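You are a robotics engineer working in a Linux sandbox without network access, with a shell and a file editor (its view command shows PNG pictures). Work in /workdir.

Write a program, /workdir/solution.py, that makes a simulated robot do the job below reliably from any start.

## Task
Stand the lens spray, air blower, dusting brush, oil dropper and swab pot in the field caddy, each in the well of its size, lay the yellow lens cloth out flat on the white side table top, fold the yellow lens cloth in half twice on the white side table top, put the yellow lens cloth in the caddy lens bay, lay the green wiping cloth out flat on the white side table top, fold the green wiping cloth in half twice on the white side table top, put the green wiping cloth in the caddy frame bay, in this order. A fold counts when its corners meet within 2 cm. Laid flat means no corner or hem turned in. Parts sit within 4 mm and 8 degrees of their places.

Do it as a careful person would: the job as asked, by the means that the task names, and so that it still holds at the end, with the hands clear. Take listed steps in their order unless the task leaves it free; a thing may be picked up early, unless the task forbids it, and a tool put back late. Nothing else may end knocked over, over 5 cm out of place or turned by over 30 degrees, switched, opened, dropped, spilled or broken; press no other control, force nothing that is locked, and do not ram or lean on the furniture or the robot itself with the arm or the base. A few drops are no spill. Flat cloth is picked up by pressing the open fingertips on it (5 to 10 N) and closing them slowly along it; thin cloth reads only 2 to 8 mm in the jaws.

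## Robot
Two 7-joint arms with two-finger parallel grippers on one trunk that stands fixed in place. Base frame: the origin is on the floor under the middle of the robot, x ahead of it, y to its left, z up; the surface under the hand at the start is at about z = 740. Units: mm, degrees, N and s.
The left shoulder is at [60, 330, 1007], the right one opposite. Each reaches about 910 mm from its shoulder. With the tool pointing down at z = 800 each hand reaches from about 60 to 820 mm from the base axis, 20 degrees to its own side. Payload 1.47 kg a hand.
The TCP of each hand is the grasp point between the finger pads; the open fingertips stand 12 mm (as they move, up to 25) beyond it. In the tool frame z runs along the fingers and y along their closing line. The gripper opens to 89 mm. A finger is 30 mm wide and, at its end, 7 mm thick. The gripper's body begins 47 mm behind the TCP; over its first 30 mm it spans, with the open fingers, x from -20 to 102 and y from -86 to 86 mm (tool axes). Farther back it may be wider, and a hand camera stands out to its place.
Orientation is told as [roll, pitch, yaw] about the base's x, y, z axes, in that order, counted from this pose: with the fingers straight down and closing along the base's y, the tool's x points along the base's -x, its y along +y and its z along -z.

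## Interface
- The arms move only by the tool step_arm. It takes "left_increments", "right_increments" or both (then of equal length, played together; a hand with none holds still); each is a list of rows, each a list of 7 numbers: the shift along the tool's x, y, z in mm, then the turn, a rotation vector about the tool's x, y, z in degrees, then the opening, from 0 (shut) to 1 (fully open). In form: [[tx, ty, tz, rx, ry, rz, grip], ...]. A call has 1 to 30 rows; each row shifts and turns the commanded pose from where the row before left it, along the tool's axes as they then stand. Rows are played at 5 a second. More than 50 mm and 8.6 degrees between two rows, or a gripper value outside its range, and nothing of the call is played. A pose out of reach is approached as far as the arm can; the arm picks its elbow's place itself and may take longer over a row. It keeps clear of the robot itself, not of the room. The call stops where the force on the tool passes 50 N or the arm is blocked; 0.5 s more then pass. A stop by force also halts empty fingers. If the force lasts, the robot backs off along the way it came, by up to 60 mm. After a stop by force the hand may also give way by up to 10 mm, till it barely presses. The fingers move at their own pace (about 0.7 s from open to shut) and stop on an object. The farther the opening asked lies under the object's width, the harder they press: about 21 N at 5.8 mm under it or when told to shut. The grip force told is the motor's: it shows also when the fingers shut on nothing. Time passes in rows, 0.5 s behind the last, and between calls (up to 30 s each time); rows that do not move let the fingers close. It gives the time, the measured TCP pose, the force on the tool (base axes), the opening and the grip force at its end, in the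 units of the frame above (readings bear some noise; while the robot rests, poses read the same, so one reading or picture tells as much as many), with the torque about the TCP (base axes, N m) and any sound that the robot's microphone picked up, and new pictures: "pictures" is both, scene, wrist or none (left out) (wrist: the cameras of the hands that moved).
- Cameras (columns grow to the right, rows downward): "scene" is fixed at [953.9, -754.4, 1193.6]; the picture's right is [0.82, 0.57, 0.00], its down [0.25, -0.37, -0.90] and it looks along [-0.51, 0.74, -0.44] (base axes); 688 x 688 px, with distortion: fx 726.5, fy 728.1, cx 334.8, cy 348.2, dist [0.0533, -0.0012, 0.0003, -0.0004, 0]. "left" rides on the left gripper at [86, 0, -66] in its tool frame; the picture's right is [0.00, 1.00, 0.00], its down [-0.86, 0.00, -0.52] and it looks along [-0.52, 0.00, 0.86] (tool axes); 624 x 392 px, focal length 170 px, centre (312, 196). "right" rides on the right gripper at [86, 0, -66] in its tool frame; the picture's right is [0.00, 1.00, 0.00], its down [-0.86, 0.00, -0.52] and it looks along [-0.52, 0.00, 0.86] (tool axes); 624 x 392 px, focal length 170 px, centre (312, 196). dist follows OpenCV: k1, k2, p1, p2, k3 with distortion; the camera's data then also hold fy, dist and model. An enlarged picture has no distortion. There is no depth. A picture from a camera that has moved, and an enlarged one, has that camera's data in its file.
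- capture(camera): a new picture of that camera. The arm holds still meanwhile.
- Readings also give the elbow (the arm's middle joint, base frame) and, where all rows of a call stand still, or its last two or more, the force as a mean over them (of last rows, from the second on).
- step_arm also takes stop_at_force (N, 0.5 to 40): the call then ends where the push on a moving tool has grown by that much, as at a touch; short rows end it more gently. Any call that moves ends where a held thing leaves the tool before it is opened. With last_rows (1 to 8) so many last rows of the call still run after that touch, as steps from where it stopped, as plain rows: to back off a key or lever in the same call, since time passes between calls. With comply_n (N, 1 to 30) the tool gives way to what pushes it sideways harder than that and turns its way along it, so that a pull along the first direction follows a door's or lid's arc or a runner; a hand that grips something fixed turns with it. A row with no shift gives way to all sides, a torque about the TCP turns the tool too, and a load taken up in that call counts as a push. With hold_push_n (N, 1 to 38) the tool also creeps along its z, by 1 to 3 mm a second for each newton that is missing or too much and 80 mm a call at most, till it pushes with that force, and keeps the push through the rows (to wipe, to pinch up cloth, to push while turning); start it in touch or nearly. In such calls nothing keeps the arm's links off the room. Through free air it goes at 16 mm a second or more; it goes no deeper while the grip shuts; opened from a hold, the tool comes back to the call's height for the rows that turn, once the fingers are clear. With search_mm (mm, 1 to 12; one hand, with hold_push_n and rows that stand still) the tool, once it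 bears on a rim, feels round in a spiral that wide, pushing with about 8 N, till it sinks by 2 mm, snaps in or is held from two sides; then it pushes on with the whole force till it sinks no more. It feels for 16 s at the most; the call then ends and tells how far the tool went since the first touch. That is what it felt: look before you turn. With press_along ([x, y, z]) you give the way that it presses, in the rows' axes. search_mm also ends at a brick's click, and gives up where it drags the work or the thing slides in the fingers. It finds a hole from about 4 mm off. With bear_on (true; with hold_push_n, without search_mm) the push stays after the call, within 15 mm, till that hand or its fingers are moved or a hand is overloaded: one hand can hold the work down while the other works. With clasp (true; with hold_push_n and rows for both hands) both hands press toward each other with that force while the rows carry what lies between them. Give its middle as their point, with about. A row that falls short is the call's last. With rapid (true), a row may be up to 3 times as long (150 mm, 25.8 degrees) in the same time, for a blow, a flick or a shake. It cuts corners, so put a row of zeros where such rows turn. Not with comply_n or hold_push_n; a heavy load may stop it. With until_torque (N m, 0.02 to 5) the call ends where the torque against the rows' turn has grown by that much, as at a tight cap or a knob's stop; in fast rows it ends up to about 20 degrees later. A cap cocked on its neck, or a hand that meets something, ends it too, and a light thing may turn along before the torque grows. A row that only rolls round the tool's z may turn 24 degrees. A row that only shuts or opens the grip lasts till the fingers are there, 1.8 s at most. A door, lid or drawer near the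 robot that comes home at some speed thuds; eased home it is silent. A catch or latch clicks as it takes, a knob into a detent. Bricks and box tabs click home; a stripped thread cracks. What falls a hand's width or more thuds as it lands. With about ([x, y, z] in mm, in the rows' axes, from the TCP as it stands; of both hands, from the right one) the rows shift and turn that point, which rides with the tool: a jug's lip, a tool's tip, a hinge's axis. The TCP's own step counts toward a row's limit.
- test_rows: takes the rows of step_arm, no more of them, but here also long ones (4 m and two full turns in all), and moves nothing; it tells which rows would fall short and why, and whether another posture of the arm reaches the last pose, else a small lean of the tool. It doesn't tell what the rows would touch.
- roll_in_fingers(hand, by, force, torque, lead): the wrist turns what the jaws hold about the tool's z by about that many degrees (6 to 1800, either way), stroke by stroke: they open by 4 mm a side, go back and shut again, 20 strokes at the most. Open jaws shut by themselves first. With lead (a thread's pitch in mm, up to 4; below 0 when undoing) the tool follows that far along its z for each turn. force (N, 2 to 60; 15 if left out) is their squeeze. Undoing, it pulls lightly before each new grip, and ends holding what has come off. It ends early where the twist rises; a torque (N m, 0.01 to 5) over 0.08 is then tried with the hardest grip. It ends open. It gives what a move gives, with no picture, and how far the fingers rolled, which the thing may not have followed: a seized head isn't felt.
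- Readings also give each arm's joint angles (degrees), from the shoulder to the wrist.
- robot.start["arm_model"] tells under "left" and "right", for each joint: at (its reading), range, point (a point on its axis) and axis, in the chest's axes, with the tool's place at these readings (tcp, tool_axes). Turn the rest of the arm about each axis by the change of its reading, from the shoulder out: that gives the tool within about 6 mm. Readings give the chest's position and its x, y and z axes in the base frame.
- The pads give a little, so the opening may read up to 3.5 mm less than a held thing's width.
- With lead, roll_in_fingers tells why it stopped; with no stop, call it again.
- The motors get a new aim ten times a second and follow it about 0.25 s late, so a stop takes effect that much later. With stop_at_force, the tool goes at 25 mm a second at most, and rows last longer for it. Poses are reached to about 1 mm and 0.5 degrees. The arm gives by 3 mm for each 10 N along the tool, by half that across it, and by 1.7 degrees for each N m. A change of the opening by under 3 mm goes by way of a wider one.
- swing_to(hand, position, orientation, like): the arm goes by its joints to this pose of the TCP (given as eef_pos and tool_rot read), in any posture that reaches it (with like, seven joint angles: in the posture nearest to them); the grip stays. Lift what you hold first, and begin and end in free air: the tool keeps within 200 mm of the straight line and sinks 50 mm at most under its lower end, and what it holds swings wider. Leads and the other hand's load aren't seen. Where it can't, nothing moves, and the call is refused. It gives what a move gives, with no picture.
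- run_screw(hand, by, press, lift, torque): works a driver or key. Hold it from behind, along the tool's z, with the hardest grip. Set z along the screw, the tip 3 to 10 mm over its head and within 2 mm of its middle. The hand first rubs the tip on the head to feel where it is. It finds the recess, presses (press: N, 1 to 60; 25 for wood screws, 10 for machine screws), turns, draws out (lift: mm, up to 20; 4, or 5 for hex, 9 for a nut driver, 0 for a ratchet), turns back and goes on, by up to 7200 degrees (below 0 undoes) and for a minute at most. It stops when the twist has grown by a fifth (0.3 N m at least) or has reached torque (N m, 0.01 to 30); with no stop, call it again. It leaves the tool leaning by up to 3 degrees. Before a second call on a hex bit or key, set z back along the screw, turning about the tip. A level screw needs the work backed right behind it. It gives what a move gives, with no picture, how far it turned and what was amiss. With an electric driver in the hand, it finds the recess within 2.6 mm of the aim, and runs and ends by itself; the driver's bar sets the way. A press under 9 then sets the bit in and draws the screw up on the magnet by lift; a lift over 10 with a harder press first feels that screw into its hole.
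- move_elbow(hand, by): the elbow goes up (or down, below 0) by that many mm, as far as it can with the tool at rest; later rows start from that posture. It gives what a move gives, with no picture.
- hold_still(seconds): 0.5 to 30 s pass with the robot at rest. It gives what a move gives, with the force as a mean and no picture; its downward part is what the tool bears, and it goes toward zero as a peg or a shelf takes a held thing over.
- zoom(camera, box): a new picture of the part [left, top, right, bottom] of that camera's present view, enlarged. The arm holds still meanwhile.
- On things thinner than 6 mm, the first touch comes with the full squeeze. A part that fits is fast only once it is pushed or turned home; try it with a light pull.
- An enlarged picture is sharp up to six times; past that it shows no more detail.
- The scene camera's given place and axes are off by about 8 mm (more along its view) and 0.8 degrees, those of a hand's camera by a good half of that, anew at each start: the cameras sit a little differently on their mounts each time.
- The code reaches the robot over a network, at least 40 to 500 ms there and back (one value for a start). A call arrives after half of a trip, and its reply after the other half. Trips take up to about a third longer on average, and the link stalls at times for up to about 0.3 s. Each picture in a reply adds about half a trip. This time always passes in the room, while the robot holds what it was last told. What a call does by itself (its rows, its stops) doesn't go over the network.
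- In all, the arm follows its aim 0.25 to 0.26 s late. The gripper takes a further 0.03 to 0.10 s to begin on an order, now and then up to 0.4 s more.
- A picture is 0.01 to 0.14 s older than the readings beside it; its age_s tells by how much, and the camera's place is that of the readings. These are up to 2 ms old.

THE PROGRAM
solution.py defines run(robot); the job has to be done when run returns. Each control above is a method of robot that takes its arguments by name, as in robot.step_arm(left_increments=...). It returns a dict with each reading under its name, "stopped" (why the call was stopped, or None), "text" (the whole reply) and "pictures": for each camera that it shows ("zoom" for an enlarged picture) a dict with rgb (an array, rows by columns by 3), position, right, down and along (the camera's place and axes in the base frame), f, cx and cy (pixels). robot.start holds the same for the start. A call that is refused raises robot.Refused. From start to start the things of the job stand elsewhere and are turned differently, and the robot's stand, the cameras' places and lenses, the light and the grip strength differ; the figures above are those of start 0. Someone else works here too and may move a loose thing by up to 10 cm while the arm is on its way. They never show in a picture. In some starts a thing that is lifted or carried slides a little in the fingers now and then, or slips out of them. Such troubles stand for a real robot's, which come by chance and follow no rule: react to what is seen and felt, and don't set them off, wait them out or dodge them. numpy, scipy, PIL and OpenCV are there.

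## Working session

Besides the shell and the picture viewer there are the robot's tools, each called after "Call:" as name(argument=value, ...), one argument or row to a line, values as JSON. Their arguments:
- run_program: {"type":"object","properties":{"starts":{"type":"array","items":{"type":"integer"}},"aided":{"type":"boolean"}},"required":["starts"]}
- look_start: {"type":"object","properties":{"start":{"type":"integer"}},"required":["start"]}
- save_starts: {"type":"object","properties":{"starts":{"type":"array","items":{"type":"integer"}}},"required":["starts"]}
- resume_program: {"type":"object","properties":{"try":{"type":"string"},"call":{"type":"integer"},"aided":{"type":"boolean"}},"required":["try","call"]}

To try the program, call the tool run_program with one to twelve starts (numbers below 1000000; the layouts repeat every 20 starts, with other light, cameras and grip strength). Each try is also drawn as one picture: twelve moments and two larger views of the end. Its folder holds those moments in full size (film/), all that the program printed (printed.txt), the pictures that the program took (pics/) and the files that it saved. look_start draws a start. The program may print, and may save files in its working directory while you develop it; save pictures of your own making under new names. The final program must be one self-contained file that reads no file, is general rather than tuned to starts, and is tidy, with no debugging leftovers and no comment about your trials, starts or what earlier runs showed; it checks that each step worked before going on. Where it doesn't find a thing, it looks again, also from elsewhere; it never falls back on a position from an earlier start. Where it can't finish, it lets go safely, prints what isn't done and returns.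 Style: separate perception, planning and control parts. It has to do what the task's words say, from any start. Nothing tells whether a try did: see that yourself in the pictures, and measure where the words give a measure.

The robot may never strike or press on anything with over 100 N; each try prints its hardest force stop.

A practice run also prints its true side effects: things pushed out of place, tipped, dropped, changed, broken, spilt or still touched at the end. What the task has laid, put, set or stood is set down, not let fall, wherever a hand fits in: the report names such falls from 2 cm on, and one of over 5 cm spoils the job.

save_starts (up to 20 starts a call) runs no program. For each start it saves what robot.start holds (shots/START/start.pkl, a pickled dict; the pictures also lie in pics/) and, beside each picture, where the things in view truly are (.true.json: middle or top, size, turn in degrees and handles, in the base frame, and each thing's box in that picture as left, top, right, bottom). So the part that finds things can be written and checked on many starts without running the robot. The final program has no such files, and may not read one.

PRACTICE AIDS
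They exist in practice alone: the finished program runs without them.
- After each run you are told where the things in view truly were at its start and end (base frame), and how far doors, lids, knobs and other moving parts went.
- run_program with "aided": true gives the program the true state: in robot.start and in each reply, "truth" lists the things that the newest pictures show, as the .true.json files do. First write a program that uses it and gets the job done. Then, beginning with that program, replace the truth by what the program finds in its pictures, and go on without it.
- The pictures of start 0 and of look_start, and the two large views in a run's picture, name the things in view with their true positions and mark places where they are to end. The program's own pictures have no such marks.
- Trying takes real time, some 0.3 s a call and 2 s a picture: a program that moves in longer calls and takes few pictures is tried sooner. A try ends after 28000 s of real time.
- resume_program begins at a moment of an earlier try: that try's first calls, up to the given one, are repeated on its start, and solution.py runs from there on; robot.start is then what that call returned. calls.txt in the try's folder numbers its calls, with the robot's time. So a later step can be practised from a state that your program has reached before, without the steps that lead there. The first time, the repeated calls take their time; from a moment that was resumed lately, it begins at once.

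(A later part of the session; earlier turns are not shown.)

```bash
cd /workdir; ls; cat solution.py | head -40; ls dev; wc -l src/*
```

```text
dev
pics
runs
shots
solution.py
src
start0
viz
import sys; sys.path.insert(0,'/workdir/dev')
from x3 import *
def run(robot): wrapped(robot,body)
__pycache__
base.py
build.py
cal_test.py
cl0.py
cl1.py
cl2.py
ctl.py
data.py
ed.py
exp.py
fake.py
grip_test.py
harness.py
ik.py
io_.py
items0.py
jl.py
lab.py
lab2.py
last.py
lib.py
off.py
ortho.py
pr.sh
prof_test.py
replay.py
res.sh
rs.py
seq.py
sheet.py
show.py
sum.py
t_cal.py
t_held.py
t_things.py
wells_test.py
whole.py
x1.py
x2.py
x3.py
   166 src/a_common.py
   193 src/b_view.py
   273 src/c_things.py
   124 src/d_cloth.py
   359 src/e_plan.py
   256 src/e_plan2.py
   181 src/f_arms.py
   342 src/g_tools.py
   288 src/h_cloths.py
    31 src/i_job.py
  2213 total
```

```bash
cd /workdir; cat dev/x3.py; cat dev/whole.py; cat dev/build.py
```

```text
from rs import *
import harness, random
def series(w,c):
    o=w.look(c); o=w.lay_flat(c,o); gap=random.choice((56.,44.)); inner,drag=random.choice(((36.,1.5),(46.,1.4),(46.,1.0)))
    o,done=w.attempt(c,w.halve,o); note('STEP halve',done,o.is_halved())
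    if not (done and o.is_halved()): return False
    o,done=w.attempt(c,functools.partial(w.quarter,gap=gap),o); note('STEP quarter',done,o.is_quartered()); note('TR','G%d'%gap)
    if not (done and o.is_quartered()) or spread(c)>48: return False
    o,done=w.attempt(c,w.even_corners,o); note('STEP even',done,o.is_quartered()); C0=corners(c).copy()
    o,done=w.attempt(c,functools.partial(w.put_in_bay,inner=inner,drag=drag),o); ok=w.in_bay(c,o); note('STEP put_in_bay',done,ok); note('TR','P%d/%.1f'%(inner,drag),'carry',c.colour,C0,corners(c),w.scene.caddy.to_local(o.box)-c.bay)
    return ok
def body(robot):
    lib.LAYING_TRIES=9
    arms=Arms(robot); lo=Lookout(arms); w=ClothWork(arms,lo); lo.first_look(); ToolWork(arms,lo).stand_in_wells()
    for c in CLOTHS*2:
        w.place=lo.scene.heaps.pop(c).frame.origin if c in lo.scene.heaps else lo.scene.caddy.to_base(c.bay); w.lays=0
        while time.time()-harness.SPY.t0<1650:
            try:
                if series(w,c): break
            except Trouble as t: note('TROUBLE',t)
import sys; sys.path.insert(0,'/workdir/dev')
from harness import *
def body(robot):
    lib.FOLDING_TRIES=2; lib.LAYING_TRIES=10
    lib.run(robot)
def run(robot): wrapped(robot,body)
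import glob,re,sys,ast
parts=[''.join(l for l in open(f) if 'note(' not in l).strip('\n') for f in sorted(glob.glob('/workdir/src/*.py'))]
s='\n\n\n'.join(parts)+'\n'; s=re.sub(r'\n{4,}','\n\n\n',s); ast.parse(s)
open(sys.argv[1] if len(sys.argv)>1 else '/workdir/solution.py','w').write(s); print(s.count('\n'),'lines; longest',max(map(len,s.split('\n'))))
```

Call:
run_program(
  starts=[240,241,243,244,245,246,248,250,251,252,254,257],
  aided=true,
)

```text
start 240: the program ran to its end; ended at 777 s after 365 calls; force stops 0; side effects: none; picture: runs/083_start240/film.png
truly, at the start (base frame, mm): dusting brush middle [456.0, 71.0, 785.0], turned 96.0 degrees; lens spray middle [407.0, -5.0, 790.0], turned -105.0 degrees; oil dropper middle [397.0, 150.0, 772.0], turned -116.0 degrees; air blower middle [592.0, 2.0, 799.0], turned -49.0 degrees; swab pot middle [536.0, 107.0, 780.0], turned -38.0 degrees; yellow lens cloth middle [467.0, 313.0, 755.0], its own corners [[390.0, 346.0, 741.0], [441.0, 320.0, 741.0], [547.0, 216.0, 741.0], [405.0, 313.0, 760.0]], 27% lying open; white side table top top [610.0, 98.0, 740.0], turned -90.0 degrees; caddy lens bay top [444.0, -177.0, 744.0], turned -90.0 degrees; green wiping cloth middle [615.0, 322.0, 757.0], its own corners [[648.0, 371.0, 741.0], [671.0, 303.0, 742.0], [655.0, 305.0, 780.0], [521.0, 347.0, 741.0]], 26% lying open; caddy frame bay top [609.0, -177.0, 744.0], turned -90.0 degrees; field caddy middle [588.0, -177.0, 757.0], turned -90.0 degrees; stub aerial middle [545.0, -349.0, 795.0], turned -90.0 degrees; stub aerial middle [545.0, -393.0, 795.0], turned -90.0 degrees; green key cap middle [383.0, -365.0, 775.0], turned -90.0 degrees; round cell middle [485.0, -415.0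, 781.0], turned -90.0 degrees; round cell middle [433.0, -415.0, 781.0], turned -90.0 degrees
truly, at the end (base frame, mm): dusting brush middle [717.0, -118.0, 789.0], turned 53.0 degrees; lens spray middle [716.0, -177.0, 793.0], turned -136.0 degrees; oil dropper middle [716.0, -238.0, 776.0], turned -162.0 degrees; air blower middle [781.0, -135.0, 803.0], turned -66.0 degrees; swab pot middle [780.0, -220.0, 784.0], turned -86.0 degrees; yellow lens cloth middle [440.0, -176.0, 750.0], its own corners [[385.0, -242.0, 746.0], [393.0, -240.0, 745.0], [386.0, -240.0, 749.0], [384.0, -235.0, 750.0]], 24% lying open; white side table top top [610.0, 98.0, 740.0], turned -90.0 degrees; caddy lens bay top [444.0, -177.0, 744.0], turned -90.0 degrees; green wiping cloth middle [613.0, -181.0, 750.0], its own corners [[559.0, -250.0, 750.0], [567.0, -251.0, 745.0], [582.0, -255.0, 760.0], [569.0, -250.0, 752.0]], 26% lying open; caddy frame bay top [609.0, -177.0, 744.0], turned -90.0 degrees; field caddy middle [588.0, -177.0, 757.0], turned -90.0 degrees; stub aerial middle [545.0, -349.0, 795.0], turned -90.0 degrees; stub aerial middle [545.0, -393.0, 795.0], turned -90.0 degrees; round cell middle [485.0, -415.0, 781.0], turned -90.0 degrees; green key cap middle [383.0, -365.0, 775.0], turned -90.0 degrees; stub aerial middle [545.0, -437.0, 795.0], turned -90.0 degrees
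truly, parts that move: servo tester switch turns from -22 (shut) to 22 (open) degrees: -22 at the start, -22 to -22 on the way, -22 at the end

start 241: the program ran to its end; ended at 765 s after 334 calls; force stops 0; side effects: none; picture: runs/083_start241/film.png
truly, at the start (base frame, mm): dusting brush middle [451.0, 97.0, 785.0], turned 59.0 degrees; lens spray middle [601.0, 62.0, 790.0], turned 105.0 degrees; oil dropper middle [577.0, 140.0, 772.0], turned -123.0 degrees; air blower middle [456.0, 20.0, 799.0], turned -97.0 degrees; swab pot middle [531.0, 72.0, 780.0], turned 120.0 degrees; yellow lens cloth middle [517.0, 313.0, 755.0], its own corners [[440.0, 346.0, 741.0], [491.0, 320.0, 741.0], [597.0, 216.0, 741.0], [455.0, 313.0, 760.0]], 27% lying open; white side table top top [660.0, 98.0, 740.0], turned -90.0 degrees; caddy lens bay top [494.0, -177.0, 744.0], turned -90.0 degrees; green wiping cloth middle [665.0, 322.0, 757.0], its own corners [[698.0, 371.0, 741.0], [721.0, 303.0, 742.0], [705.0, 305.0, 780.0], [571.0, 347.0, 741.0]], 26% lying open; caddy frame bay top [659.0, -177.0, 744.0], turned -90.0 degrees; field caddy middle [638.0, -177.0, 757.0], turned -90.0 degrees; green key cap middle [433.0, -365.0, 775.0], turned -90.0 degrees; stub aerial middle [595.0, -349.0, 795.0], turned -90.0 degrees; stub aerial middle [595.0, -393.0, 795.0], turned -90.0 degrees; round cell middle [483.0, -415.0, 781.0], turned -90.0 degrees; red key cap middle [433.0, -415.0, 775.0], turned -90.0 degrees
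truly, at the end (base frame, mm): dusting brush middle [766.0, -118.0, 789.0], turned 3.0 degrees; lens spray middle [766.0, -178.0, 793.0], turned 121.0 degrees; oil dropper middle [767.0, -238.0, 776.0], turned -173.0 degrees; air blower middle [830.0, -135.0, 803.0], turned -124.0 degrees; swab pot middle [831.0, -221.0, 784.0], turned 72.0 degrees; yellow lens cloth middle [484.0, -182.0, 748.0], its own corners [[422.0, -242.0, 753.0], [423.0, -243.0, 747.0], [420.0, -245.0, 745.0], [465.0, -251.0, 751.0]], 27% lying open; white side table top top [660.0, 98.0, 740.0], turned -90.0 degrees; caddy lens bay top [494.0, -177.0, 744.0], turned -90.0 degrees; green wiping cloth middle [663.0, -181.0, 751.0], its own corners [[607.0, -245.0, 747.0], [602.0, -249.0, 745.0], [624.0, -252.0, 752.0], [621.0, -244.0, 751.0]], 25% lying open; caddy frame bay top [659.0, -177.0, 744.0], turned -90.0 degrees; field caddy middle [638.0, -177.0, 757.0], turned -90.0 degrees; stub aerial middle [595.0, -349.0, 795.0], turned -90.0 degrees; stub aerial middle [595.0, -393.0, 795.0], turned -90.0 degrees; round cell middle [535.0, -415.0, 781.0], turned -90.0 degrees; green key cap middle [433.0, -365.0, 775.0], turned -90.0 degrees; stub aerial middle [595.0, -437.0, 795.0], turned -90.0 degrees
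truly, parts that move: bench scale tare button slides from 0 (shut) to 2 (open) mm: -0 at the start, -0 to -0 on the way, -0 at the end; servo tester switch turns from -22 (shut) to 22 (open) degrees: -22 at the start, -22 to -22 on the way, -22 at the end

start 243: the program ran to its end; ended at 1118 s after 464 calls; force stops 0; side effects: none; picture: runs/083_start243/film.png
truly, at the start (base frame, mm): dusting brush middle [638.0, 56.0, 785.0], turned 119.0 degrees; lens spray middle [643.0, 110.0, 790.0], turned -98.0 degrees; oil dropper middle [620.0, -11.0, 772.0], turned 145.0 degrees; air blower middle [688.0, -30.0, 799.0], turned 94.0 degrees; swab pot middle [533.0, 149.0, 780.0], turned 50.0 degrees; yellow lens cloth middle [517.0, 313.0, 755.0], its own corners [[440.0, 346.0, 741.0], [491.0, 320.0, 741.0], [597.0, 216.0, 741.0], [455.0, 313.0, 760.0]], 27% lying open; white side table top top [660.0, 98.0, 740.0], turned -90.0 degrees; caddy lens bay top [494.0, -177.0, 744.0], turned -90.0 degrees; green wiping cloth middle [665.0, 322.0, 757.0], its own corners [[698.0, 371.0, 741.0], [721.0, 303.0, 742.0], [705.0, 305.0, 780.0], [571.0, 347.0, 741.0]], 26% lying open; caddy frame bay top [659.0, -177.0, 744.0], turned -90.0 degrees; timer carrier board middle [550.0, -650.0, 773.0], turned -90.0 degrees; stub aerial middle [595.0, -481.0, 795.0], turned -90.0 degrees; menu knob middle [433.0, -467.0, 778.0], turned -90.0 degrees; stub aerial middle [595.0, -437.0, 795.0], turned -90.0 degrees; round cell middle [483.0, -415.0, 781.0], turned -90.0 degrees; round cell middle [535.0, -415.0, 781.0], turned -90.0 degrees
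truly, at the end (base frame, mm): dusting brush middle [765.0, -117.0, 789.0], turned 79.0 degrees; lens spray middle [766.0, -178.0, 793.0], turned -164.0 degrees; oil dropper middle [765.0, -237.0, 776.0], turned 123.0 degrees; air blower middle [830.0, -134.0, 803.0], turned 78.0 degrees; swab pot middle [831.0, -220.0, 784.0], turned -2.0 degrees; yellow lens cloth middle [491.0, -178.0, 748.0], its own corners [[419.0, -237.0, 752.0], [419.0, -236.0, 746.0], [447.0, -238.0, 758.0], [445.0, -233.0, 752.0]], 28% lying open; white side table top top [660.0, 98.0, 740.0], turned -90.0 degrees; caddy lens bay top [494.0, -177.0, 744.0], turned -90.0 degrees; green wiping cloth middle [658.0, -176.0, 751.0], its own corners [[607.0, -237.0, 747.0], [606.0, -241.0, 745.0], [622.0, -254.0, 745.0], [619.0, -249.0, 745.0]], 25% lying open; caddy frame bay top [659.0, -177.0, 744.0], turned -90.0 degrees; field caddy middle [638.0, -177.0, 757.0], turned -90.0 degrees; stub aerial middle [595.0, -349.0, 795.0], turned -90.0 degrees; stub aerial middle [595.0, -393.0, 795.0], turned -90.0 degrees; round cell middle [535.0, -415.0, 781.0], turned -90.0 degrees; green key cap middle [433.0, -365.0, 775.0], turned -90.0 degrees; stub aerial middle [595.0, -437.0, 795.0], turned -90.0 degrees
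truly, parts that move: bench scale tare button slides from 0 (shut) to 2 (open) mm: -0 at the start, -0 to -0 on the way, -0 at the end; servo tester switch turns from -22 (shut) to 22 (open) degrees: -22 at the start, -22 to -22 on the way, -22 at the end

start 244: the program ran to its end; ended at 801 s after 358 calls; force stops 0; side effects: none; picture: runs/083_start244/film.png
truly, at the start (base frame, mm): dusting brush middle [413.0, 228.0, 785.0], turned 14.0 degrees; lens spray middle [291.0, 83.0, 790.0], turned -129.0 degrees; oil dropper middle [365.0, 228.0, 772.0], turned 165.0 degrees; air blower middle [426.0, 86.0, 799.0], turned -48.0 degrees; swab pot middle [584.0, 158.0, 780.0], turned 41.0 degrees; yellow lens cloth middle [418.0, 413.0, 755.0], its own corners [[340.0, 447.0, 741.0], [391.0, 420.0, 741.0], [497.0, 316.0, 741.0], [355.0, 413.0, 760.0]], 27% lying open; white side table top top [560.0, 198.0, 740.0], turned -90.0 degrees; caddy lens bay top [394.0, -77.0, 744.0], turned -90.0 degrees; green wiping cloth middle [565.0, 422.0, 757.0], its own corners [[598.0, 471.0, 741.0], [621.0, 403.0, 742.0], [605.0, 405.0, 780.0], [471.0, 447.0, 741.0]], 26% lying open; caddy frame bay top [559.0, -77.0, 744.0], turned -90.0 degrees; field caddy middle [538.0, -77.0, 757.0], turned -90.0 degrees; stub aerial middle [495.0, -249.0, 795.0], turned -90.0 degrees; stub aerial middle [495.0, -293.0, 795.0], turned -90.0 degrees; green key cap middle [333.0, -265.0, 775.0], turned -90.0 degrees; round cell middle [435.0, -315.0, 781.0], turned -90.0 degrees; round cell middle [383.0, -315.0, 781.0], turned -90.0 degrees
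truly, at the end (base frame, mm): dusting brush middle [665.0, -18.0, 789.0], turned 1.0 degrees; lens spray middle [667.0, -78.0, 793.0], turned -177.0 degrees; oil dropper middle [667.0, -137.0, 776.0], turned 121.0 degrees; air blower middle [730.0, -35.0, 803.0], turned -83.0 degrees; swab pot middle [730.0, -121.0, 784.0], turned -4.0 degrees; yellow lens cloth middle [397.0, -78.0, 749.0], its own corners [[332.0, -141.0, 746.0], [343.0, -127.0, 745.0], [355.0, -140.0, 756.0], [344.0, -131.0, 751.0]], 25% lying open; white side table top top [560.0, 198.0, 740.0], turned -90.0 degrees; caddy lens bay top [394.0, -77.0, 744.0], turned -90.0 degrees; green wiping cloth middle [565.0, 422.0, 757.0], its own corners [[598.0, 471.0, 741.0], [621.0, 403.0, 742.0], [605.0, 405.0, 780.0], [471.0, 447.0, 741.0]], 26% lying open; caddy frame bay top [559.0, -77.0, 744.0], turned -90.0 degrees; green key cap middle [333.0, -265.0, 775.0], turned -90.0 degrees; stub aerial middle [495.0, -249.0, 795.0], turned -90.0 degrees; red key cap middle [333.0, -315.0, 775.0], turned -90.0 degrees; round cell middle [383.0, -315.0, 781.0], turned -90.0 degrees; round cell middle [435.0, -315.0, 781.0], turned -90.0 degrees; cell holder middle [415.0, -315.0, 771.0], turned -90.0 degrees
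truly, parts that move: bench scale tare button slides from 0 (shut) to 2 (open) mm: -0 at the start, -0 to -0 on the way, -0 at the end; servo tester switch turns from -22 (shut) to 22 (open) degrees: -22 at the start, -22 to -22 on the way, -22 at the end

start 245: the program ran to its end; ended at 1009 s after 420 calls; force stops 0; side effects: none; picture: runs/083_start245/film.png
truly, at the start (base frame, mm): dusting brush middle [407.0, 149.0, 785.0], turned 146.0 degrees; lens spray middle [452.0, 12.0, 790.0], turned 65.0 degrees; oil dropper middle [306.0, -46.0, 772.0], turned -72.0 degrees; air blower middle [540.0, 40.0, 799.0], turned -49.0 degrees; swab pot middle [361.0, 44.0, 780.0], turned 62.0 degrees; yellow lens cloth middle [417.0, 313.0, 755.0], its own corners [[340.0, 347.0, 741.0], [391.0, 320.0, 741.0], [497.0, 216.0, 741.0], [355.0, 314.0, 760.0]], 27% lying open; white side table top top [560.0, 99.0, 740.0], turned -90.0 degrees; caddy lens bay top [394.0, -177.0, 744.0], turned -90.0 degrees; green wiping cloth middle [564.0, 323.0, 757.0], its own corners [[598.0, 371.0, 741.0], [621.0, 303.0, 742.0], [605.0, 306.0, 780.0], [471.0, 348.0, 741.0]], 26% lying open; caddy frame bay top [559.0, -177.0, 744.0], turned -90.0 degrees; field caddy middle [538.0, -177.0, 757.0], turned -90.0 degrees; stub aerial middle [495.0, -349.0, 795.0], turned -90.0 degrees; green key cap middle [333.0, -365.0, 775.0], turned -90.0 degrees; stub aerial middle [495.0, -393.0, 795.0], turned -90.0 degrees; round cell middle [383.0, -415.0, 781.0], turned -90.0 degrees; round cell middle [435.0, -415.0, 781.0], turned -90.0 degrees
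truly, at the end (base frame, mm): dusting brush middle [666.0, -116.0, 789.0], turned 90.0 degrees; lens spray middle [667.0, -178.0, 793.0], turned 73.0 degrees; oil dropper middle [665.0, -238.0, 776.0], turned -142.0 degrees; air blower middle [730.0, -134.0, 803.0], turned -70.0 degrees; swab pot middle [730.0, -221.0, 784.0], turned 6.0 degrees; yellow lens cloth middle [401.0, -171.0, 749.0], its own corners [[357.0, -230.0, 748.0], [331.0, -230.0, 748.0], [356.0, -255.0, 749.0], [364.0, -215.0, 751.0]], 28% lying open; white side table top top [560.0, 99.0, 740.0], turned -90.0 degrees; caddy lens bay top [394.0, -177.0, 744.0], turned -90.0 degrees; green wiping cloth middle [564.0, 322.0, 757.0], its own corners [[598.0, 371.0, 741.0], [621.0, 303.0, 742.0], [605.0, 305.0, 780.0], [471.0, 348.0, 741.0]], 26% lying open; caddy frame bay top [559.0, -177.0, 744.0], turned -90.0 degrees; green key cap middle [333.0, -365.0, 775.0], turned -90.0 degrees; stub aerial middle [495.0, -349.0, 795.0], turned -90.0 degrees; red key cap middle [333.0, -415.0, 775.0], turned -90.0 degrees; round cell middle [383.0, -415.0, 781.0], turned -90.0 degrees; field caddy middle [538.0, -177.0, 757.0], turned -90.0 degrees; round cell middle [435.0, -415.0, 781.0], turned -90.0 degrees
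truly, parts that move: bench scale tare button slides from 0 (shut) to 2 (open) mm: -0 at the start, -0 to -0 on the way, -0 at the end; servo tester switch turns from -22 (shut) to 22 (open) degrees: -22 at the start, -22 to -22 on the way, -22 at the end

start 246: the program ran to its end; ended at 1025 s after 484 calls; force stops 0; side effects: none; picture: runs/083_start246/film.png
truly, at the start (base frame, mm): dusting brush middle [458.0, 131.0, 785.0], turned 6.0 degrees; lens spray middle [373.0, 95.0, 790.0], turned -11.0 degrees; oil dropper middle [407.0, 168.0, 772.0], turned 25.0 degrees; air blower middle [540.0, 118.0, 799.0], turned -167.0 degrees; swab pot middle [463.0, 38.0, 780.0], turned 129.0 degrees; yellow lens cloth middle [418.0, 363.0, 755.0], its own corners [[340.0, 397.0, 741.0], [391.0, 370.0, 741.0], [497.0, 266.0, 741.0], [355.0, 363.0, 760.0]], 27% lying open; white side table top top [560.0, 148.0, 740.0], turned -90.0 degrees; caddy lens bay top [394.0, -127.0, 744.0], turned -90.0 degrees; green wiping cloth middle [565.0, 372.0, 757.0], its own corners [[598.0, 421.0, 741.0], [621.0, 353.0, 742.0], [605.0, 355.0, 780.0], [471.0, 397.0, 741.0]], 26% lying open; caddy frame bay top [559.0, -127.0, 744.0], turned -90.0 degrees; field caddy middle [538.0, -127.0, 757.0], turned -90.0 degrees; stub aerial middle [495.0, -299.0, 795.0], turned -90.0 degrees; stub aerial middle [495.0, -343.0, 795.0], turned -90.0 degrees; green key cap middle [333.0, -315.0, 775.0], turned -90.0 degrees; round cell middle [435.0, -365.0, 781.0], turned -90.0 degrees; round cell middle [383.0, -365.0, 781.0], turned -90.0 degrees
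truly, at the end (base frame, mm): dusting brush middle [666.0, -68.0, 789.0], turned -86.0 degrees; lens spray middle [667.0, -127.0, 793.0], turned -51.0 degrees; oil dropper middle [667.0, -187.0, 776.0], turned -16.0 degrees; air blower middle [731.0, -84.0, 803.0], turned -170.0 degrees; swab pot middle [730.0, -171.0, 784.0], turned 81.0 degrees; yellow lens cloth middle [391.0, -133.0, 748.0], its own corners [[359.0, -208.0, 757.0], [333.0, -198.0, 751.0], [332.0, -196.0, 747.0], [332.0, -194.0, 747.0]], 27% lying open; white side table top top [560.0, 148.0, 740.0], turned -90.0 degrees; caddy lens bay top [394.0, -127.0, 744.0], turned -90.0 degrees; green wiping cloth middle [565.0, 372.0, 757.0], its own corners [[598.0, 421.0, 741.0], [621.0, 353.0, 742.0], [605.0, 355.0, 780.0], [471.0, 397.0, 741.0]], 26% lying open; caddy frame bay top [559.0, -127.0, 744.0], turned -90.0 degrees; green key cap middle [333.0, -315.0, 775.0], turned -90.0 degrees; stub aerial middle [495.0, -299.0, 795.0], turned -90.0 degrees; red key cap middle [333.0, -365.0, 775.0], turned -90.0 degrees; round cell middle [383.0, -365.0, 781.0], turned -90.0 degrees; field caddy middle [538.0, -127.0, 757.0], turned -90.0 degrees; round cell middle [435.0, -365.0, 781.0], turned -90.0 degrees
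truly, parts that move: bench scale tare button slides from 0 (shut) to 2 (open) mm: -0 at the start, -0 to -0 on the way, -0 at the end; servo tester switch turns from -22 (shut) to 22 (open) degrees: -22 at the start, -22 to -22 on the way, -22 at the end

start 248: the program ran to its end; ended at 1138 s after 498 calls; force stops 0; side effects: none; picture: runs/083_start248/film.png
truly, at the start (base frame, mm): dusting brush middle [279.0, -22.0, 785.0], turned -9.0 degrees; lens spray middle [399.0, 25.0, 790.0], turned -123.0 degrees; oil dropper middle [564.0, 3.0, 772.0], turned 16.0 degrees; air blower middle [466.0, -20.0, 799.0], turned 77.0 degrees; swab pot middle [322.0, 143.0, 780.0], turned 116.0 degrees; yellow lens cloth middle [367.0, 313.0, 755.0], its own corners [[290.0, 347.0, 741.0], [341.0, 320.0, 741.0], [447.0, 216.0, 741.0], [305.0, 313.0, 760.0]], 27% lying open; white side table top top [510.0, 98.0, 740.0], turned -90.0 degrees; caddy lens bay top [344.0, -177.0, 744.0], turned -90.0 degrees; green wiping cloth middle [515.0, 322.0, 757.0], its own corners [[548.0, 371.0, 741.0], [571.0, 303.0, 742.0], [555.0, 305.0, 780.0], [421.0, 347.0, 741.0]], 26% lying open; caddy frame bay top [509.0, -177.0, 744.0], turned -90.0 degrees; field caddy middle [488.0, -177.0, 757.0], turned -90.0 degrees; stub aerial middle [445.0, -349.0, 795.0], turned -90.0 degrees; stub aerial middle [445.0, -393.0, 795.0], turned -90.0 degrees; bench scale middle [595.0, -385.0, 769.0], turned -90.0 degrees; round cell middle [385.0, -415.0, 781.0], turned -90.0 degrees; stub aerial middle [445.0, -437.0, 795.0], turned -90.0 degrees
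truly, at the end (base frame, mm): dusting brush middle [616.0, -118.0, 789.0], turned 174.0 degrees; lens spray middle [617.0, -177.0, 793.0], turned -146.0 degrees; oil dropper middle [615.0, -237.0, 776.0], turned 9.0 degrees; air blower middle [680.0, -134.0, 803.0], turned 57.0 degrees; swab pot middle [681.0, -221.0, 784.0], turned 49.0 degrees; yellow lens cloth middle [498.0, 39.0, 743.0], its own corners [[392.0, -86.0, 741.0], [359.0, 139.0, 741.0], [599.0, 173.0, 745.0], [565.0, -49.0, 741.0]], 87% lying open; white side table top top [510.0, 98.0, 740.0], turned -90.0 degrees; caddy lens bay top [344.0, -177.0, 744.0], turned -90.0 degrees; green wiping cloth middle [515.0, 322.0, 757.0], its own corners [[548.0, 371.0, 741.0], [571.0, 303.0, 742.0], [555.0, 305.0, 780.0], [421.0, 347.0, 741.0]], 26% lying open; caddy frame bay top [509.0, -177.0, 744.0], turned -90.0 degrees; stub aerial middle [445.0, -349.0, 795.0], turned -90.0 degrees; stub aerial middle [445.0, -393.0, 795.0], turned -90.0 degrees; green key cap middle [283.0, -365.0, 775.0], turned -90.0 degrees; round cell middle [333.0, -415.0, 781.0], turned -90.0 degrees; round cell middle [385.0, -415.0, 781.0], turned -90.0 degrees; cell holder middle [365.0, -415.0, 771.0], turned -90.0 degrees
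truly, parts that move: bench scale tare button slides from 0 (shut) to 2 (open) mm: -0 at the start, -0 to -0 on the way, -0 at the end; servo tester switch turns from -22 (shut) to 22 (open) degrees: -22 at the start, -22 to -22 on the way, -22 at the end

start 250: the program ran to its end; ended at 915 s after 430 calls; force stops 0; side effects: none; picture: runs/083_start250/film.png
truly, at the start (base frame, mm): dusting brush middle [457.0, 147.0, 785.0], turned 90.0 degrees; lens spray middle [321.0, 61.0, 790.0], turned 78.0 degrees; oil dropper middle [476.0, 104.0, 772.0], turned 117.0 degrees; air blower middle [485.0, 39.0, 799.0], turned 68.0 degrees; swab pot middle [537.0, 178.0, 780.0], turned -178.0 degrees; yellow lens cloth middle [368.0, 363.0, 755.0], its own corners [[290.0, 397.0, 741.0], [341.0, 370.0, 741.0], [447.0, 266.0, 741.0], [305.0, 363.0, 760.0]], 27% lying open; white side table top top [510.0, 148.0, 740.0], turned -90.0 degrees; caddy lens bay top [344.0, -127.0, 744.0], turned -90.0 degrees; green wiping cloth middle [515.0, 372.0, 757.0], its own corners [[548.0, 421.0, 741.0], [571.0, 353.0, 742.0], [555.0, 355.0, 780.0], [421.0, 397.0, 741.0]], 26% lying open; caddy frame bay top [509.0, -127.0, 744.0], turned -90.0 degrees; field caddy middle [488.0, -127.0, 757.0], turned -90.0 degrees; stub aerial middle [445.0, -299.0, 795.0], turned -90.0 degrees; stub aerial middle [445.0, -343.0, 795.0], turned -90.0 degrees; green key cap middle [283.0, -315.0, 775.0], turned -90.0 degrees; round cell middle [385.0, -365.0, 781.0], turned -90.0 degrees; round cell middle [333.0, -365.0, 781.0], turned -90.0 degrees
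truly, at the end (base frame, mm): dusting brush middle [616.0, -66.0, 789.0], turned 106.0 degrees; lens spray middle [615.0, -127.0, 793.0], turned 38.0 degrees; oil dropper middle [615.0, -187.0, 776.0], turned 85.0 degrees; air blower middle [680.0, -85.0, 803.0], turned 44.0 degrees; swab pot middle [680.0, -171.0, 784.0], turned 130.0 degrees; yellow lens cloth middle [344.0, -124.0, 748.0], its own corners [[279.0, -179.0, 745.0], [324.0, -198.0, 749.0], [280.0, -186.0, 750.0], [280.0, -181.0, 747.0]], 27% lying open; white side table top top [510.0, 148.0, 740.0], turned -90.0 degrees; caddy lens bay top [344.0, -127.0, 744.0], turned -90.0 degrees; green wiping cloth middle [519.0, -122.0, 751.0], its own corners [[457.0, -176.0, 745.0], [465.0, -181.0, 749.0], [454.0, -186.0, 747.0], [461.0, -179.0, 746.0]], 24% lying open; caddy frame bay top [509.0, -127.0, 744.0], turned -90.0 degrees; field caddy middle [488.0, -127.0, 757.0], turned -90.0 degrees; stub aerial middle [445.0, -299.0, 795.0], turned -90.0 degrees; stub aerial middle [445.0, -343.0, 795.0], turned -90.0 degrees; round cell middle [385.0, -365.0, 781.0], turned -90.0 degrees; stub aerial middle [445.0, -387.0, 795.0], turned -90.0 degrees; green key cap middle [283.0, -315.0, 775.0], turned -90.0 degrees
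truly, parts that move: bench scale tare button slides from 0 (shut) to 2 (open) mm: -0 at the start, -0 to -0 on the way, -0 at the end; servo tester switch turns from -22 (shut) to 22 (open) degrees: -22 at the start, -22 to -22 on the way, -22 at the end

start 251: the program ran to its end; ended at 748 s after 346 calls; force stops 0; side effects: none; picture: runs/083_start251/film.png
truly, at the start (base frame, mm): dusting brush middle [529.0, -36.0, 785.0], turned -104.0 degrees; lens spray middle [318.0, 3.0, 790.0], turned 138.0 degrees; oil dropper middle [349.0, 77.0, 772.0], turned 167.0 degrees; air blower middle [405.0, 59.0, 799.0], turned 167.0 degrees; swab pot middle [626.0, 116.0, 780.0], turned -82.0 degrees; yellow lens cloth middle [417.0, 313.0, 755.0], its own corners [[340.0, 347.0, 741.0], [391.0, 320.0, 741.0], [497.0, 216.0, 741.0], [355.0, 313.0, 760.0]], 27% lying open; white side table top top [560.0, 98.0, 740.0], turned -90.0 degrees; caddy lens bay top [394.0, -177.0, 744.0], turned -90.0 degrees; green wiping cloth middle [565.0, 322.0, 757.0], its own corners [[598.0, 371.0, 741.0], [621.0, 303.0, 742.0], [605.0, 305.0, 780.0], [471.0, 347.0, 741.0]], 26% lying open; caddy frame bay top [559.0, -177.0, 744.0], turned -90.0 degrees; field caddy middle [538.0, -177.0, 757.0], turned -90.0 degrees; stub aerial middle [495.0, -349.0, 795.0], turned -90.0 degrees; green key cap middle [333.0, -365.0, 775.0], turned -90.0 degrees; stub aerial middle [495.0, -393.0, 795.0], turned -90.0 degrees; round cell middle [383.0, -415.0, 781.0], turned -90.0 degrees; round cell middle [435.0, -415.0, 781.0], turned -90.0 degrees
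truly, at the end (base frame, mm): dusting brush middle [666.0, -116.0, 789.0], turned -157.0 degrees; lens spray middle [667.0, -177.0, 793.0], turned 100.0 degrees; oil dropper middle [665.0, -236.0, 776.0], turned 119.0 degrees; air blower middle [730.0, -134.0, 803.0], turned 164.0 degrees; swab pot middle [731.0, -220.0, 784.0], turned -125.0 degrees; yellow lens cloth middle [522.0, 99.0, 751.0], its own corners [[436.0, 199.0, 741.0], [513.0, 105.0, 740.0], [578.0, -25.0, 741.0], [454.0, 97.0, 750.0]], 30% lying open; white side table top top [560.0, 98.0, 740.0], turned -90.0 degrees; caddy lens bay top [394.0, -177.0, 744.0], turned -90.0 degrees; green wiping cloth middle [564.0, 323.0, 757.0], its own corners [[598.0, 371.0, 741.0], [621.0, 304.0, 742.0], [612.0, 310.0, 774.0], [471.0, 347.0, 741.0]], 25% lying open; caddy frame bay top [559.0, -177.0, 744.0], turned -90.0 degrees; green key cap middle [333.0, -365.0, 775.0], turned -90.0 degrees; round cell middle [383.0, -415.0, 781.0], turned -90.0 degrees; stub aerial middle [495.0, -349.0, 795.0], turned -90.0 degrees; red key cap middle [333.0, -415.0, 775.0], turned -90.0 degrees; round cell middle [435.0, -415.0, 781.0], turned -90.0 degrees; stub aerial middle [495.0, -393.0, 795.0], turned -90.0 degrees
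truly, parts that move: bench scale tare button slides from 0 (shut) to 2 (open) mm: -0 at the start, -0 to -0 on the way, -0 at the end; servo tester switch turns from -22 (shut) to 22 (open) degrees: -22 at the start, -22 to -22 on the way, -22 at the end

start 252: the program ran to its end; ended at 776 s after 366 calls; force stops 0; side effects: none; picture: runs/083_start252/film.png
truly, at the start (base frame, mm): dusting brush middle [408.0, 126.0, 785.0], turned 91.0 degrees; lens spray middle [570.0, 47.0, 790.0], turned 129.0 degrees; oil dropper middle [364.0, 80.0, 772.0], turned 70.0 degrees; air blower middle [384.0, -5.0, 799.0], turned -133.0 degrees; swab pot middle [551.0, 191.0, 780.0], turned 13.0 degrees; yellow lens cloth middle [417.0, 313.0, 755.0], its own corners [[340.0, 347.0, 741.0], [391.0, 320.0, 741.0], [497.0, 216.0, 741.0], [355.0, 314.0, 760.0]], 27% lying open; white side table top top [560.0, 99.0, 740.0], turned -90.0 degrees; caddy lens bay top [394.0, -177.0, 744.0], turned -90.0 degrees; green wiping cloth middle [564.0, 323.0, 757.0], its own corners [[598.0, 371.0, 741.0], [621.0, 303.0, 742.0], [605.0, 306.0, 780.0], [471.0, 348.0, 741.0]], 26% lying open; caddy frame bay top [559.0, -177.0, 744.0], turned -90.0 degrees; field caddy middle [538.0, -177.0, 757.0], turned -90.0 degrees; stub aerial middle [495.0, -349.0, 795.0], turned -90.0 degrees; stub aerial middle [495.0, -393.0, 795.0], turned -90.0 degrees; bench scale middle [645.0, -385.0, 769.0], turned -90.0 degrees; stub aerial middle [495.0, -437.0, 795.0], turned -90.0 degrees; round cell middle [435.0, -415.0, 781.0], turned -90.0 degrees
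truly, at the end (base frame, mm): dusting brush middle [666.0, -117.0, 789.0], turned 31.0 degrees; lens spray middle [666.0, -177.0, 793.0], turned 107.0 degrees; oil dropper middle [666.0, -237.0, 776.0], turned 25.0 degrees; air blower middle [730.0, -133.0, 803.0], turned -161.0 degrees; swab pot middle [730.0, -219.0, 784.0], turned -40.0 degrees; yellow lens cloth middle [391.0, -186.0, 748.0], its own corners [[360.0, -250.0, 752.0], [328.0, -245.0, 745.0], [318.0, -249.0, 752.0], [343.0, -244.0, 747.0]], 27% lying open; white side table top top [560.0, 99.0, 740.0], turned -90.0 degrees; caddy lens bay top [394.0, -177.0, 744.0], turned -90.0 degrees; green wiping cloth middle [561.0, 317.0, 756.0], its own corners [[598.0, 371.0, 742.0], [621.0, 303.0, 741.0], [596.0, 250.0, 785.0], [466.0, 346.0, 741.0]], 30% lying open; caddy frame bay top [559.0, -177.0, 744.0], turned -90.0 degrees; green key cap middle [333.0, -365.0, 775.0], turned -90.0 degrees; stub aerial middle [495.0, -349.0, 795.0], turned -90.0 degrees; red key cap middle [333.0, -415.0, 775.0], turned -90.0 degrees; round cell middle [383.0, -415.0, 781.0], turned -90.0 degrees; round cell middle [435.0, -415.0, 781.0], turned -90.0 degrees; cell holder middle [415.0, -415.0, 771.0], turned -90.0 degrees
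truly, parts that move: bench scale tare button slides from 0 (shut) to 2 (open) mm: -0 at the start, -0 to -0 on the way, -0 at the end; servo tester switch turns from -22 (shut) to 22 (open) degrees: -22 at the start, -22 to -22 on the way, -22 at the end

start 254: the program ran to its end; ended at 834 s after 381 calls; force stops 0; side effects: none; picture: runs/083_start254/film.png
truly, at the start (base frame, mm): dusting brush middle [412.0, 277.0, 785.0], turned -132.0 degrees; lens spray middle [607.0, 50.0, 790.0], turned -17.0 degrees; oil dropper middle [474.0, 16.0, 772.0], turned -139.0 degrees; air blower middle [550.0, 159.0, 799.0], turned -164.0 degrees; swab pot middle [492.0, 81.0, 780.0], turned 159.0 degrees; yellow lens cloth middle [467.0, 363.0, 755.0], its own corners [[390.0, 397.0, 741.0], [441.0, 370.0, 741.0], [547.0, 266.0, 741.0], [405.0, 364.0, 760.0]], 27% lying open; white side table top top [610.0, 148.0, 740.0], turned -90.0 degrees; caddy lens bay top [444.0, -127.0, 744.0], turned -90.0 degrees; green wiping cloth middle [614.0, 373.0, 757.0], its own corners [[648.0, 421.0, 741.0], [671.0, 353.0, 742.0], [655.0, 356.0, 780.0], [521.0, 398.0, 741.0]], 26% lying open; caddy frame bay top [609.0, -127.0, 744.0], turned -90.0 degrees; green key cap middle [383.0, -315.0, 775.0], turned -90.0 degrees; field caddy middle [588.0, -127.0, 757.0], turned -90.0 degrees; stub aerial middle [545.0, -299.0, 795.0], turned -90.0 degrees; round cell middle [433.0, -365.0, 781.0], turned -90.0 degrees; red key cap middle [383.0, -365.0, 775.0], turned -90.0 degrees; stub aerial middle [545.0, -343.0, 795.0], turned -90.0 degrees
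truly, at the end (base frame, mm): dusting brush middle [715.0, -67.0, 789.0], turned 175.0 degrees; lens spray middle [715.0, -127.0, 793.0], turned -39.0 degrees; oil dropper middle [715.0, -187.0, 776.0], turned -177.0 degrees; air blower middle [779.0, -83.0, 803.0], turned 164.0 degrees; swab pot middle [780.0, -170.0, 784.0], turned 108.0 degrees; yellow lens cloth middle [414.0, -118.0, 761.0], its own corners [[409.0, -207.0, 745.0], [320.0, -130.0, 741.0], [417.0, -10.0, 759.0], [378.0, -183.0, 761.0]], 31% lying open; white side table top top [610.0, 148.0, 740.0], turned -90.0 degrees; caddy lens bay top [444.0, -127.0, 744.0], turned -90.0 degrees; green wiping cloth middle [614.0, 373.0, 757.0], its own corners [[648.0, 421.0, 741.0], [671.0, 353.0, 742.0], [655.0, 356.0, 780.0], [521.0, 398.0, 741.0]], 26% lying open; caddy frame bay top [609.0, -127.0, 744.0], turned -90.0 degrees; field caddy middle [588.0, -127.0, 757.0], turned -90.0 degrees; stub aerial middle [545.0, -299.0, 795.0], turned -90.0 degrees; bench scale middle [695.0, -335.0, 769.0], turned -90.0 degrees; stub aerial middle [545.0, -343.0, 795.0], turned -90.0 degrees; bench scale tare button middle [616.0, -384.0, 779.0], slid to -0.0 (shut 0.0, open 2.0); stub aerial middle [545.0, -387.0, 795.0], turned -90.0 degrees
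truly, parts that move: bench scale tare button slides from 0 (shut) to 2 (open) mm: -0 at the start, -0 to -0 on the way, -0 at the end; servo tester switch turns from -22 (shut) to 22 (open) degrees: -22 at the start, -22 to -22 on the way, -22 at the end

start 257: the program ran to its end; ended at 733 s after 340 calls; force stops 0; side effects: none; picture: runs/083_start257/film.png
truly, at the start (base frame, mm): dusting brush middle [391.0, -10.0, 785.0], turned -131.0 degrees; lens spray middle [332.0, 68.0, 790.0], turned 63.0 degrees; oil dropper middle [339.0, 236.0, 772.0], turned 26.0 degrees; air blower middle [472.0, 95.0, 799.0], turned 36.0 degrees; swab pot middle [595.0, 44.0, 780.0], turned -32.0 degrees; yellow lens cloth middle [417.0, 313.0, 755.0], its own corners [[340.0, 347.0, 741.0], [391.0, 320.0, 741.0], [497.0, 216.0, 741.0], [355.0, 313.0, 760.0]], 27% lying open; white side table top top [560.0, 98.0, 740.0], turned -90.0 degrees; caddy lens bay top [394.0, -177.0, 744.0], turned -90.0 degrees; green wiping cloth middle [565.0, 322.0, 757.0], its own corners [[598.0, 371.0, 741.0], [621.0, 303.0, 742.0], [605.0, 305.0, 780.0], [471.0, 347.0, 741.0]], 26% lying open; caddy frame bay top [559.0, -177.0, 744.0], turned -90.0 degrees; field caddy middle [538.0, -177.0, 757.0], turned -90.0 degrees; stub aerial middle [495.0, -349.0, 795.0], turned -90.0 degrees; green key cap middle [333.0, -365.0, 775.0], turned -90.0 degrees
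truly, at the end (base frame, mm): dusting brush middle [665.0, -117.0, 789.0], turned -177.0 degrees; lens spray middle [667.0, -178.0, 793.0], turned 21.0 degrees; oil dropper middle [666.0, -238.0, 776.0], turned -29.0 degrees; air blower middle [731.0, -135.0, 803.0], turned 6.0 degrees; swab pot middle [731.0, -221.0, 784.0], turned -73.0 degrees; yellow lens cloth middle [391.0, -172.0, 747.0], its own corners [[334.0, -241.0, 746.0], [332.0, -234.0, 746.0], [352.0, -239.0, 750.0], [330.0, -228.0, 751.0]], 27% lying open; white side table top top [560.0, 98.0, 740.0], turned -90.0 degrees; caddy lens bay top [394.0, -177.0, 744.0], turned -90.0 degrees; green wiping cloth middle [562.0, -176.0, 749.0], its own corners [[504.0, -240.0, 748.0], [505.0, -239.0, 746.0], [509.0, -244.0, 745.0], [507.0, -240.0, 745.0]], 25% lying open; caddy frame bay top [559.0, -177.0, 744.0], turned -90.0 degrees; field caddy middle [538.0, -177.0, 757.0], turned -90.0 degrees; stub aerial middle [495.0, -349.0, 795.0], turned -90.0 degrees; stub aerial middle [495.0, -393.0, 795.0], turned -90.0 degrees; round cell middle [435.0, -415.0, 781.0], turned -90.0 degrees; stub aerial middle [495.0, -437.0, 795.0], turned -90.0 degrees; green key cap middle [333.0, -365.0, 775.0], turned -90.0 degrees
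truly, parts that move: bench scale tare button slides from 0 (shut) to 2 (open) mm: -0 at the start, -0 to -0 on the way, -0 at the end
```

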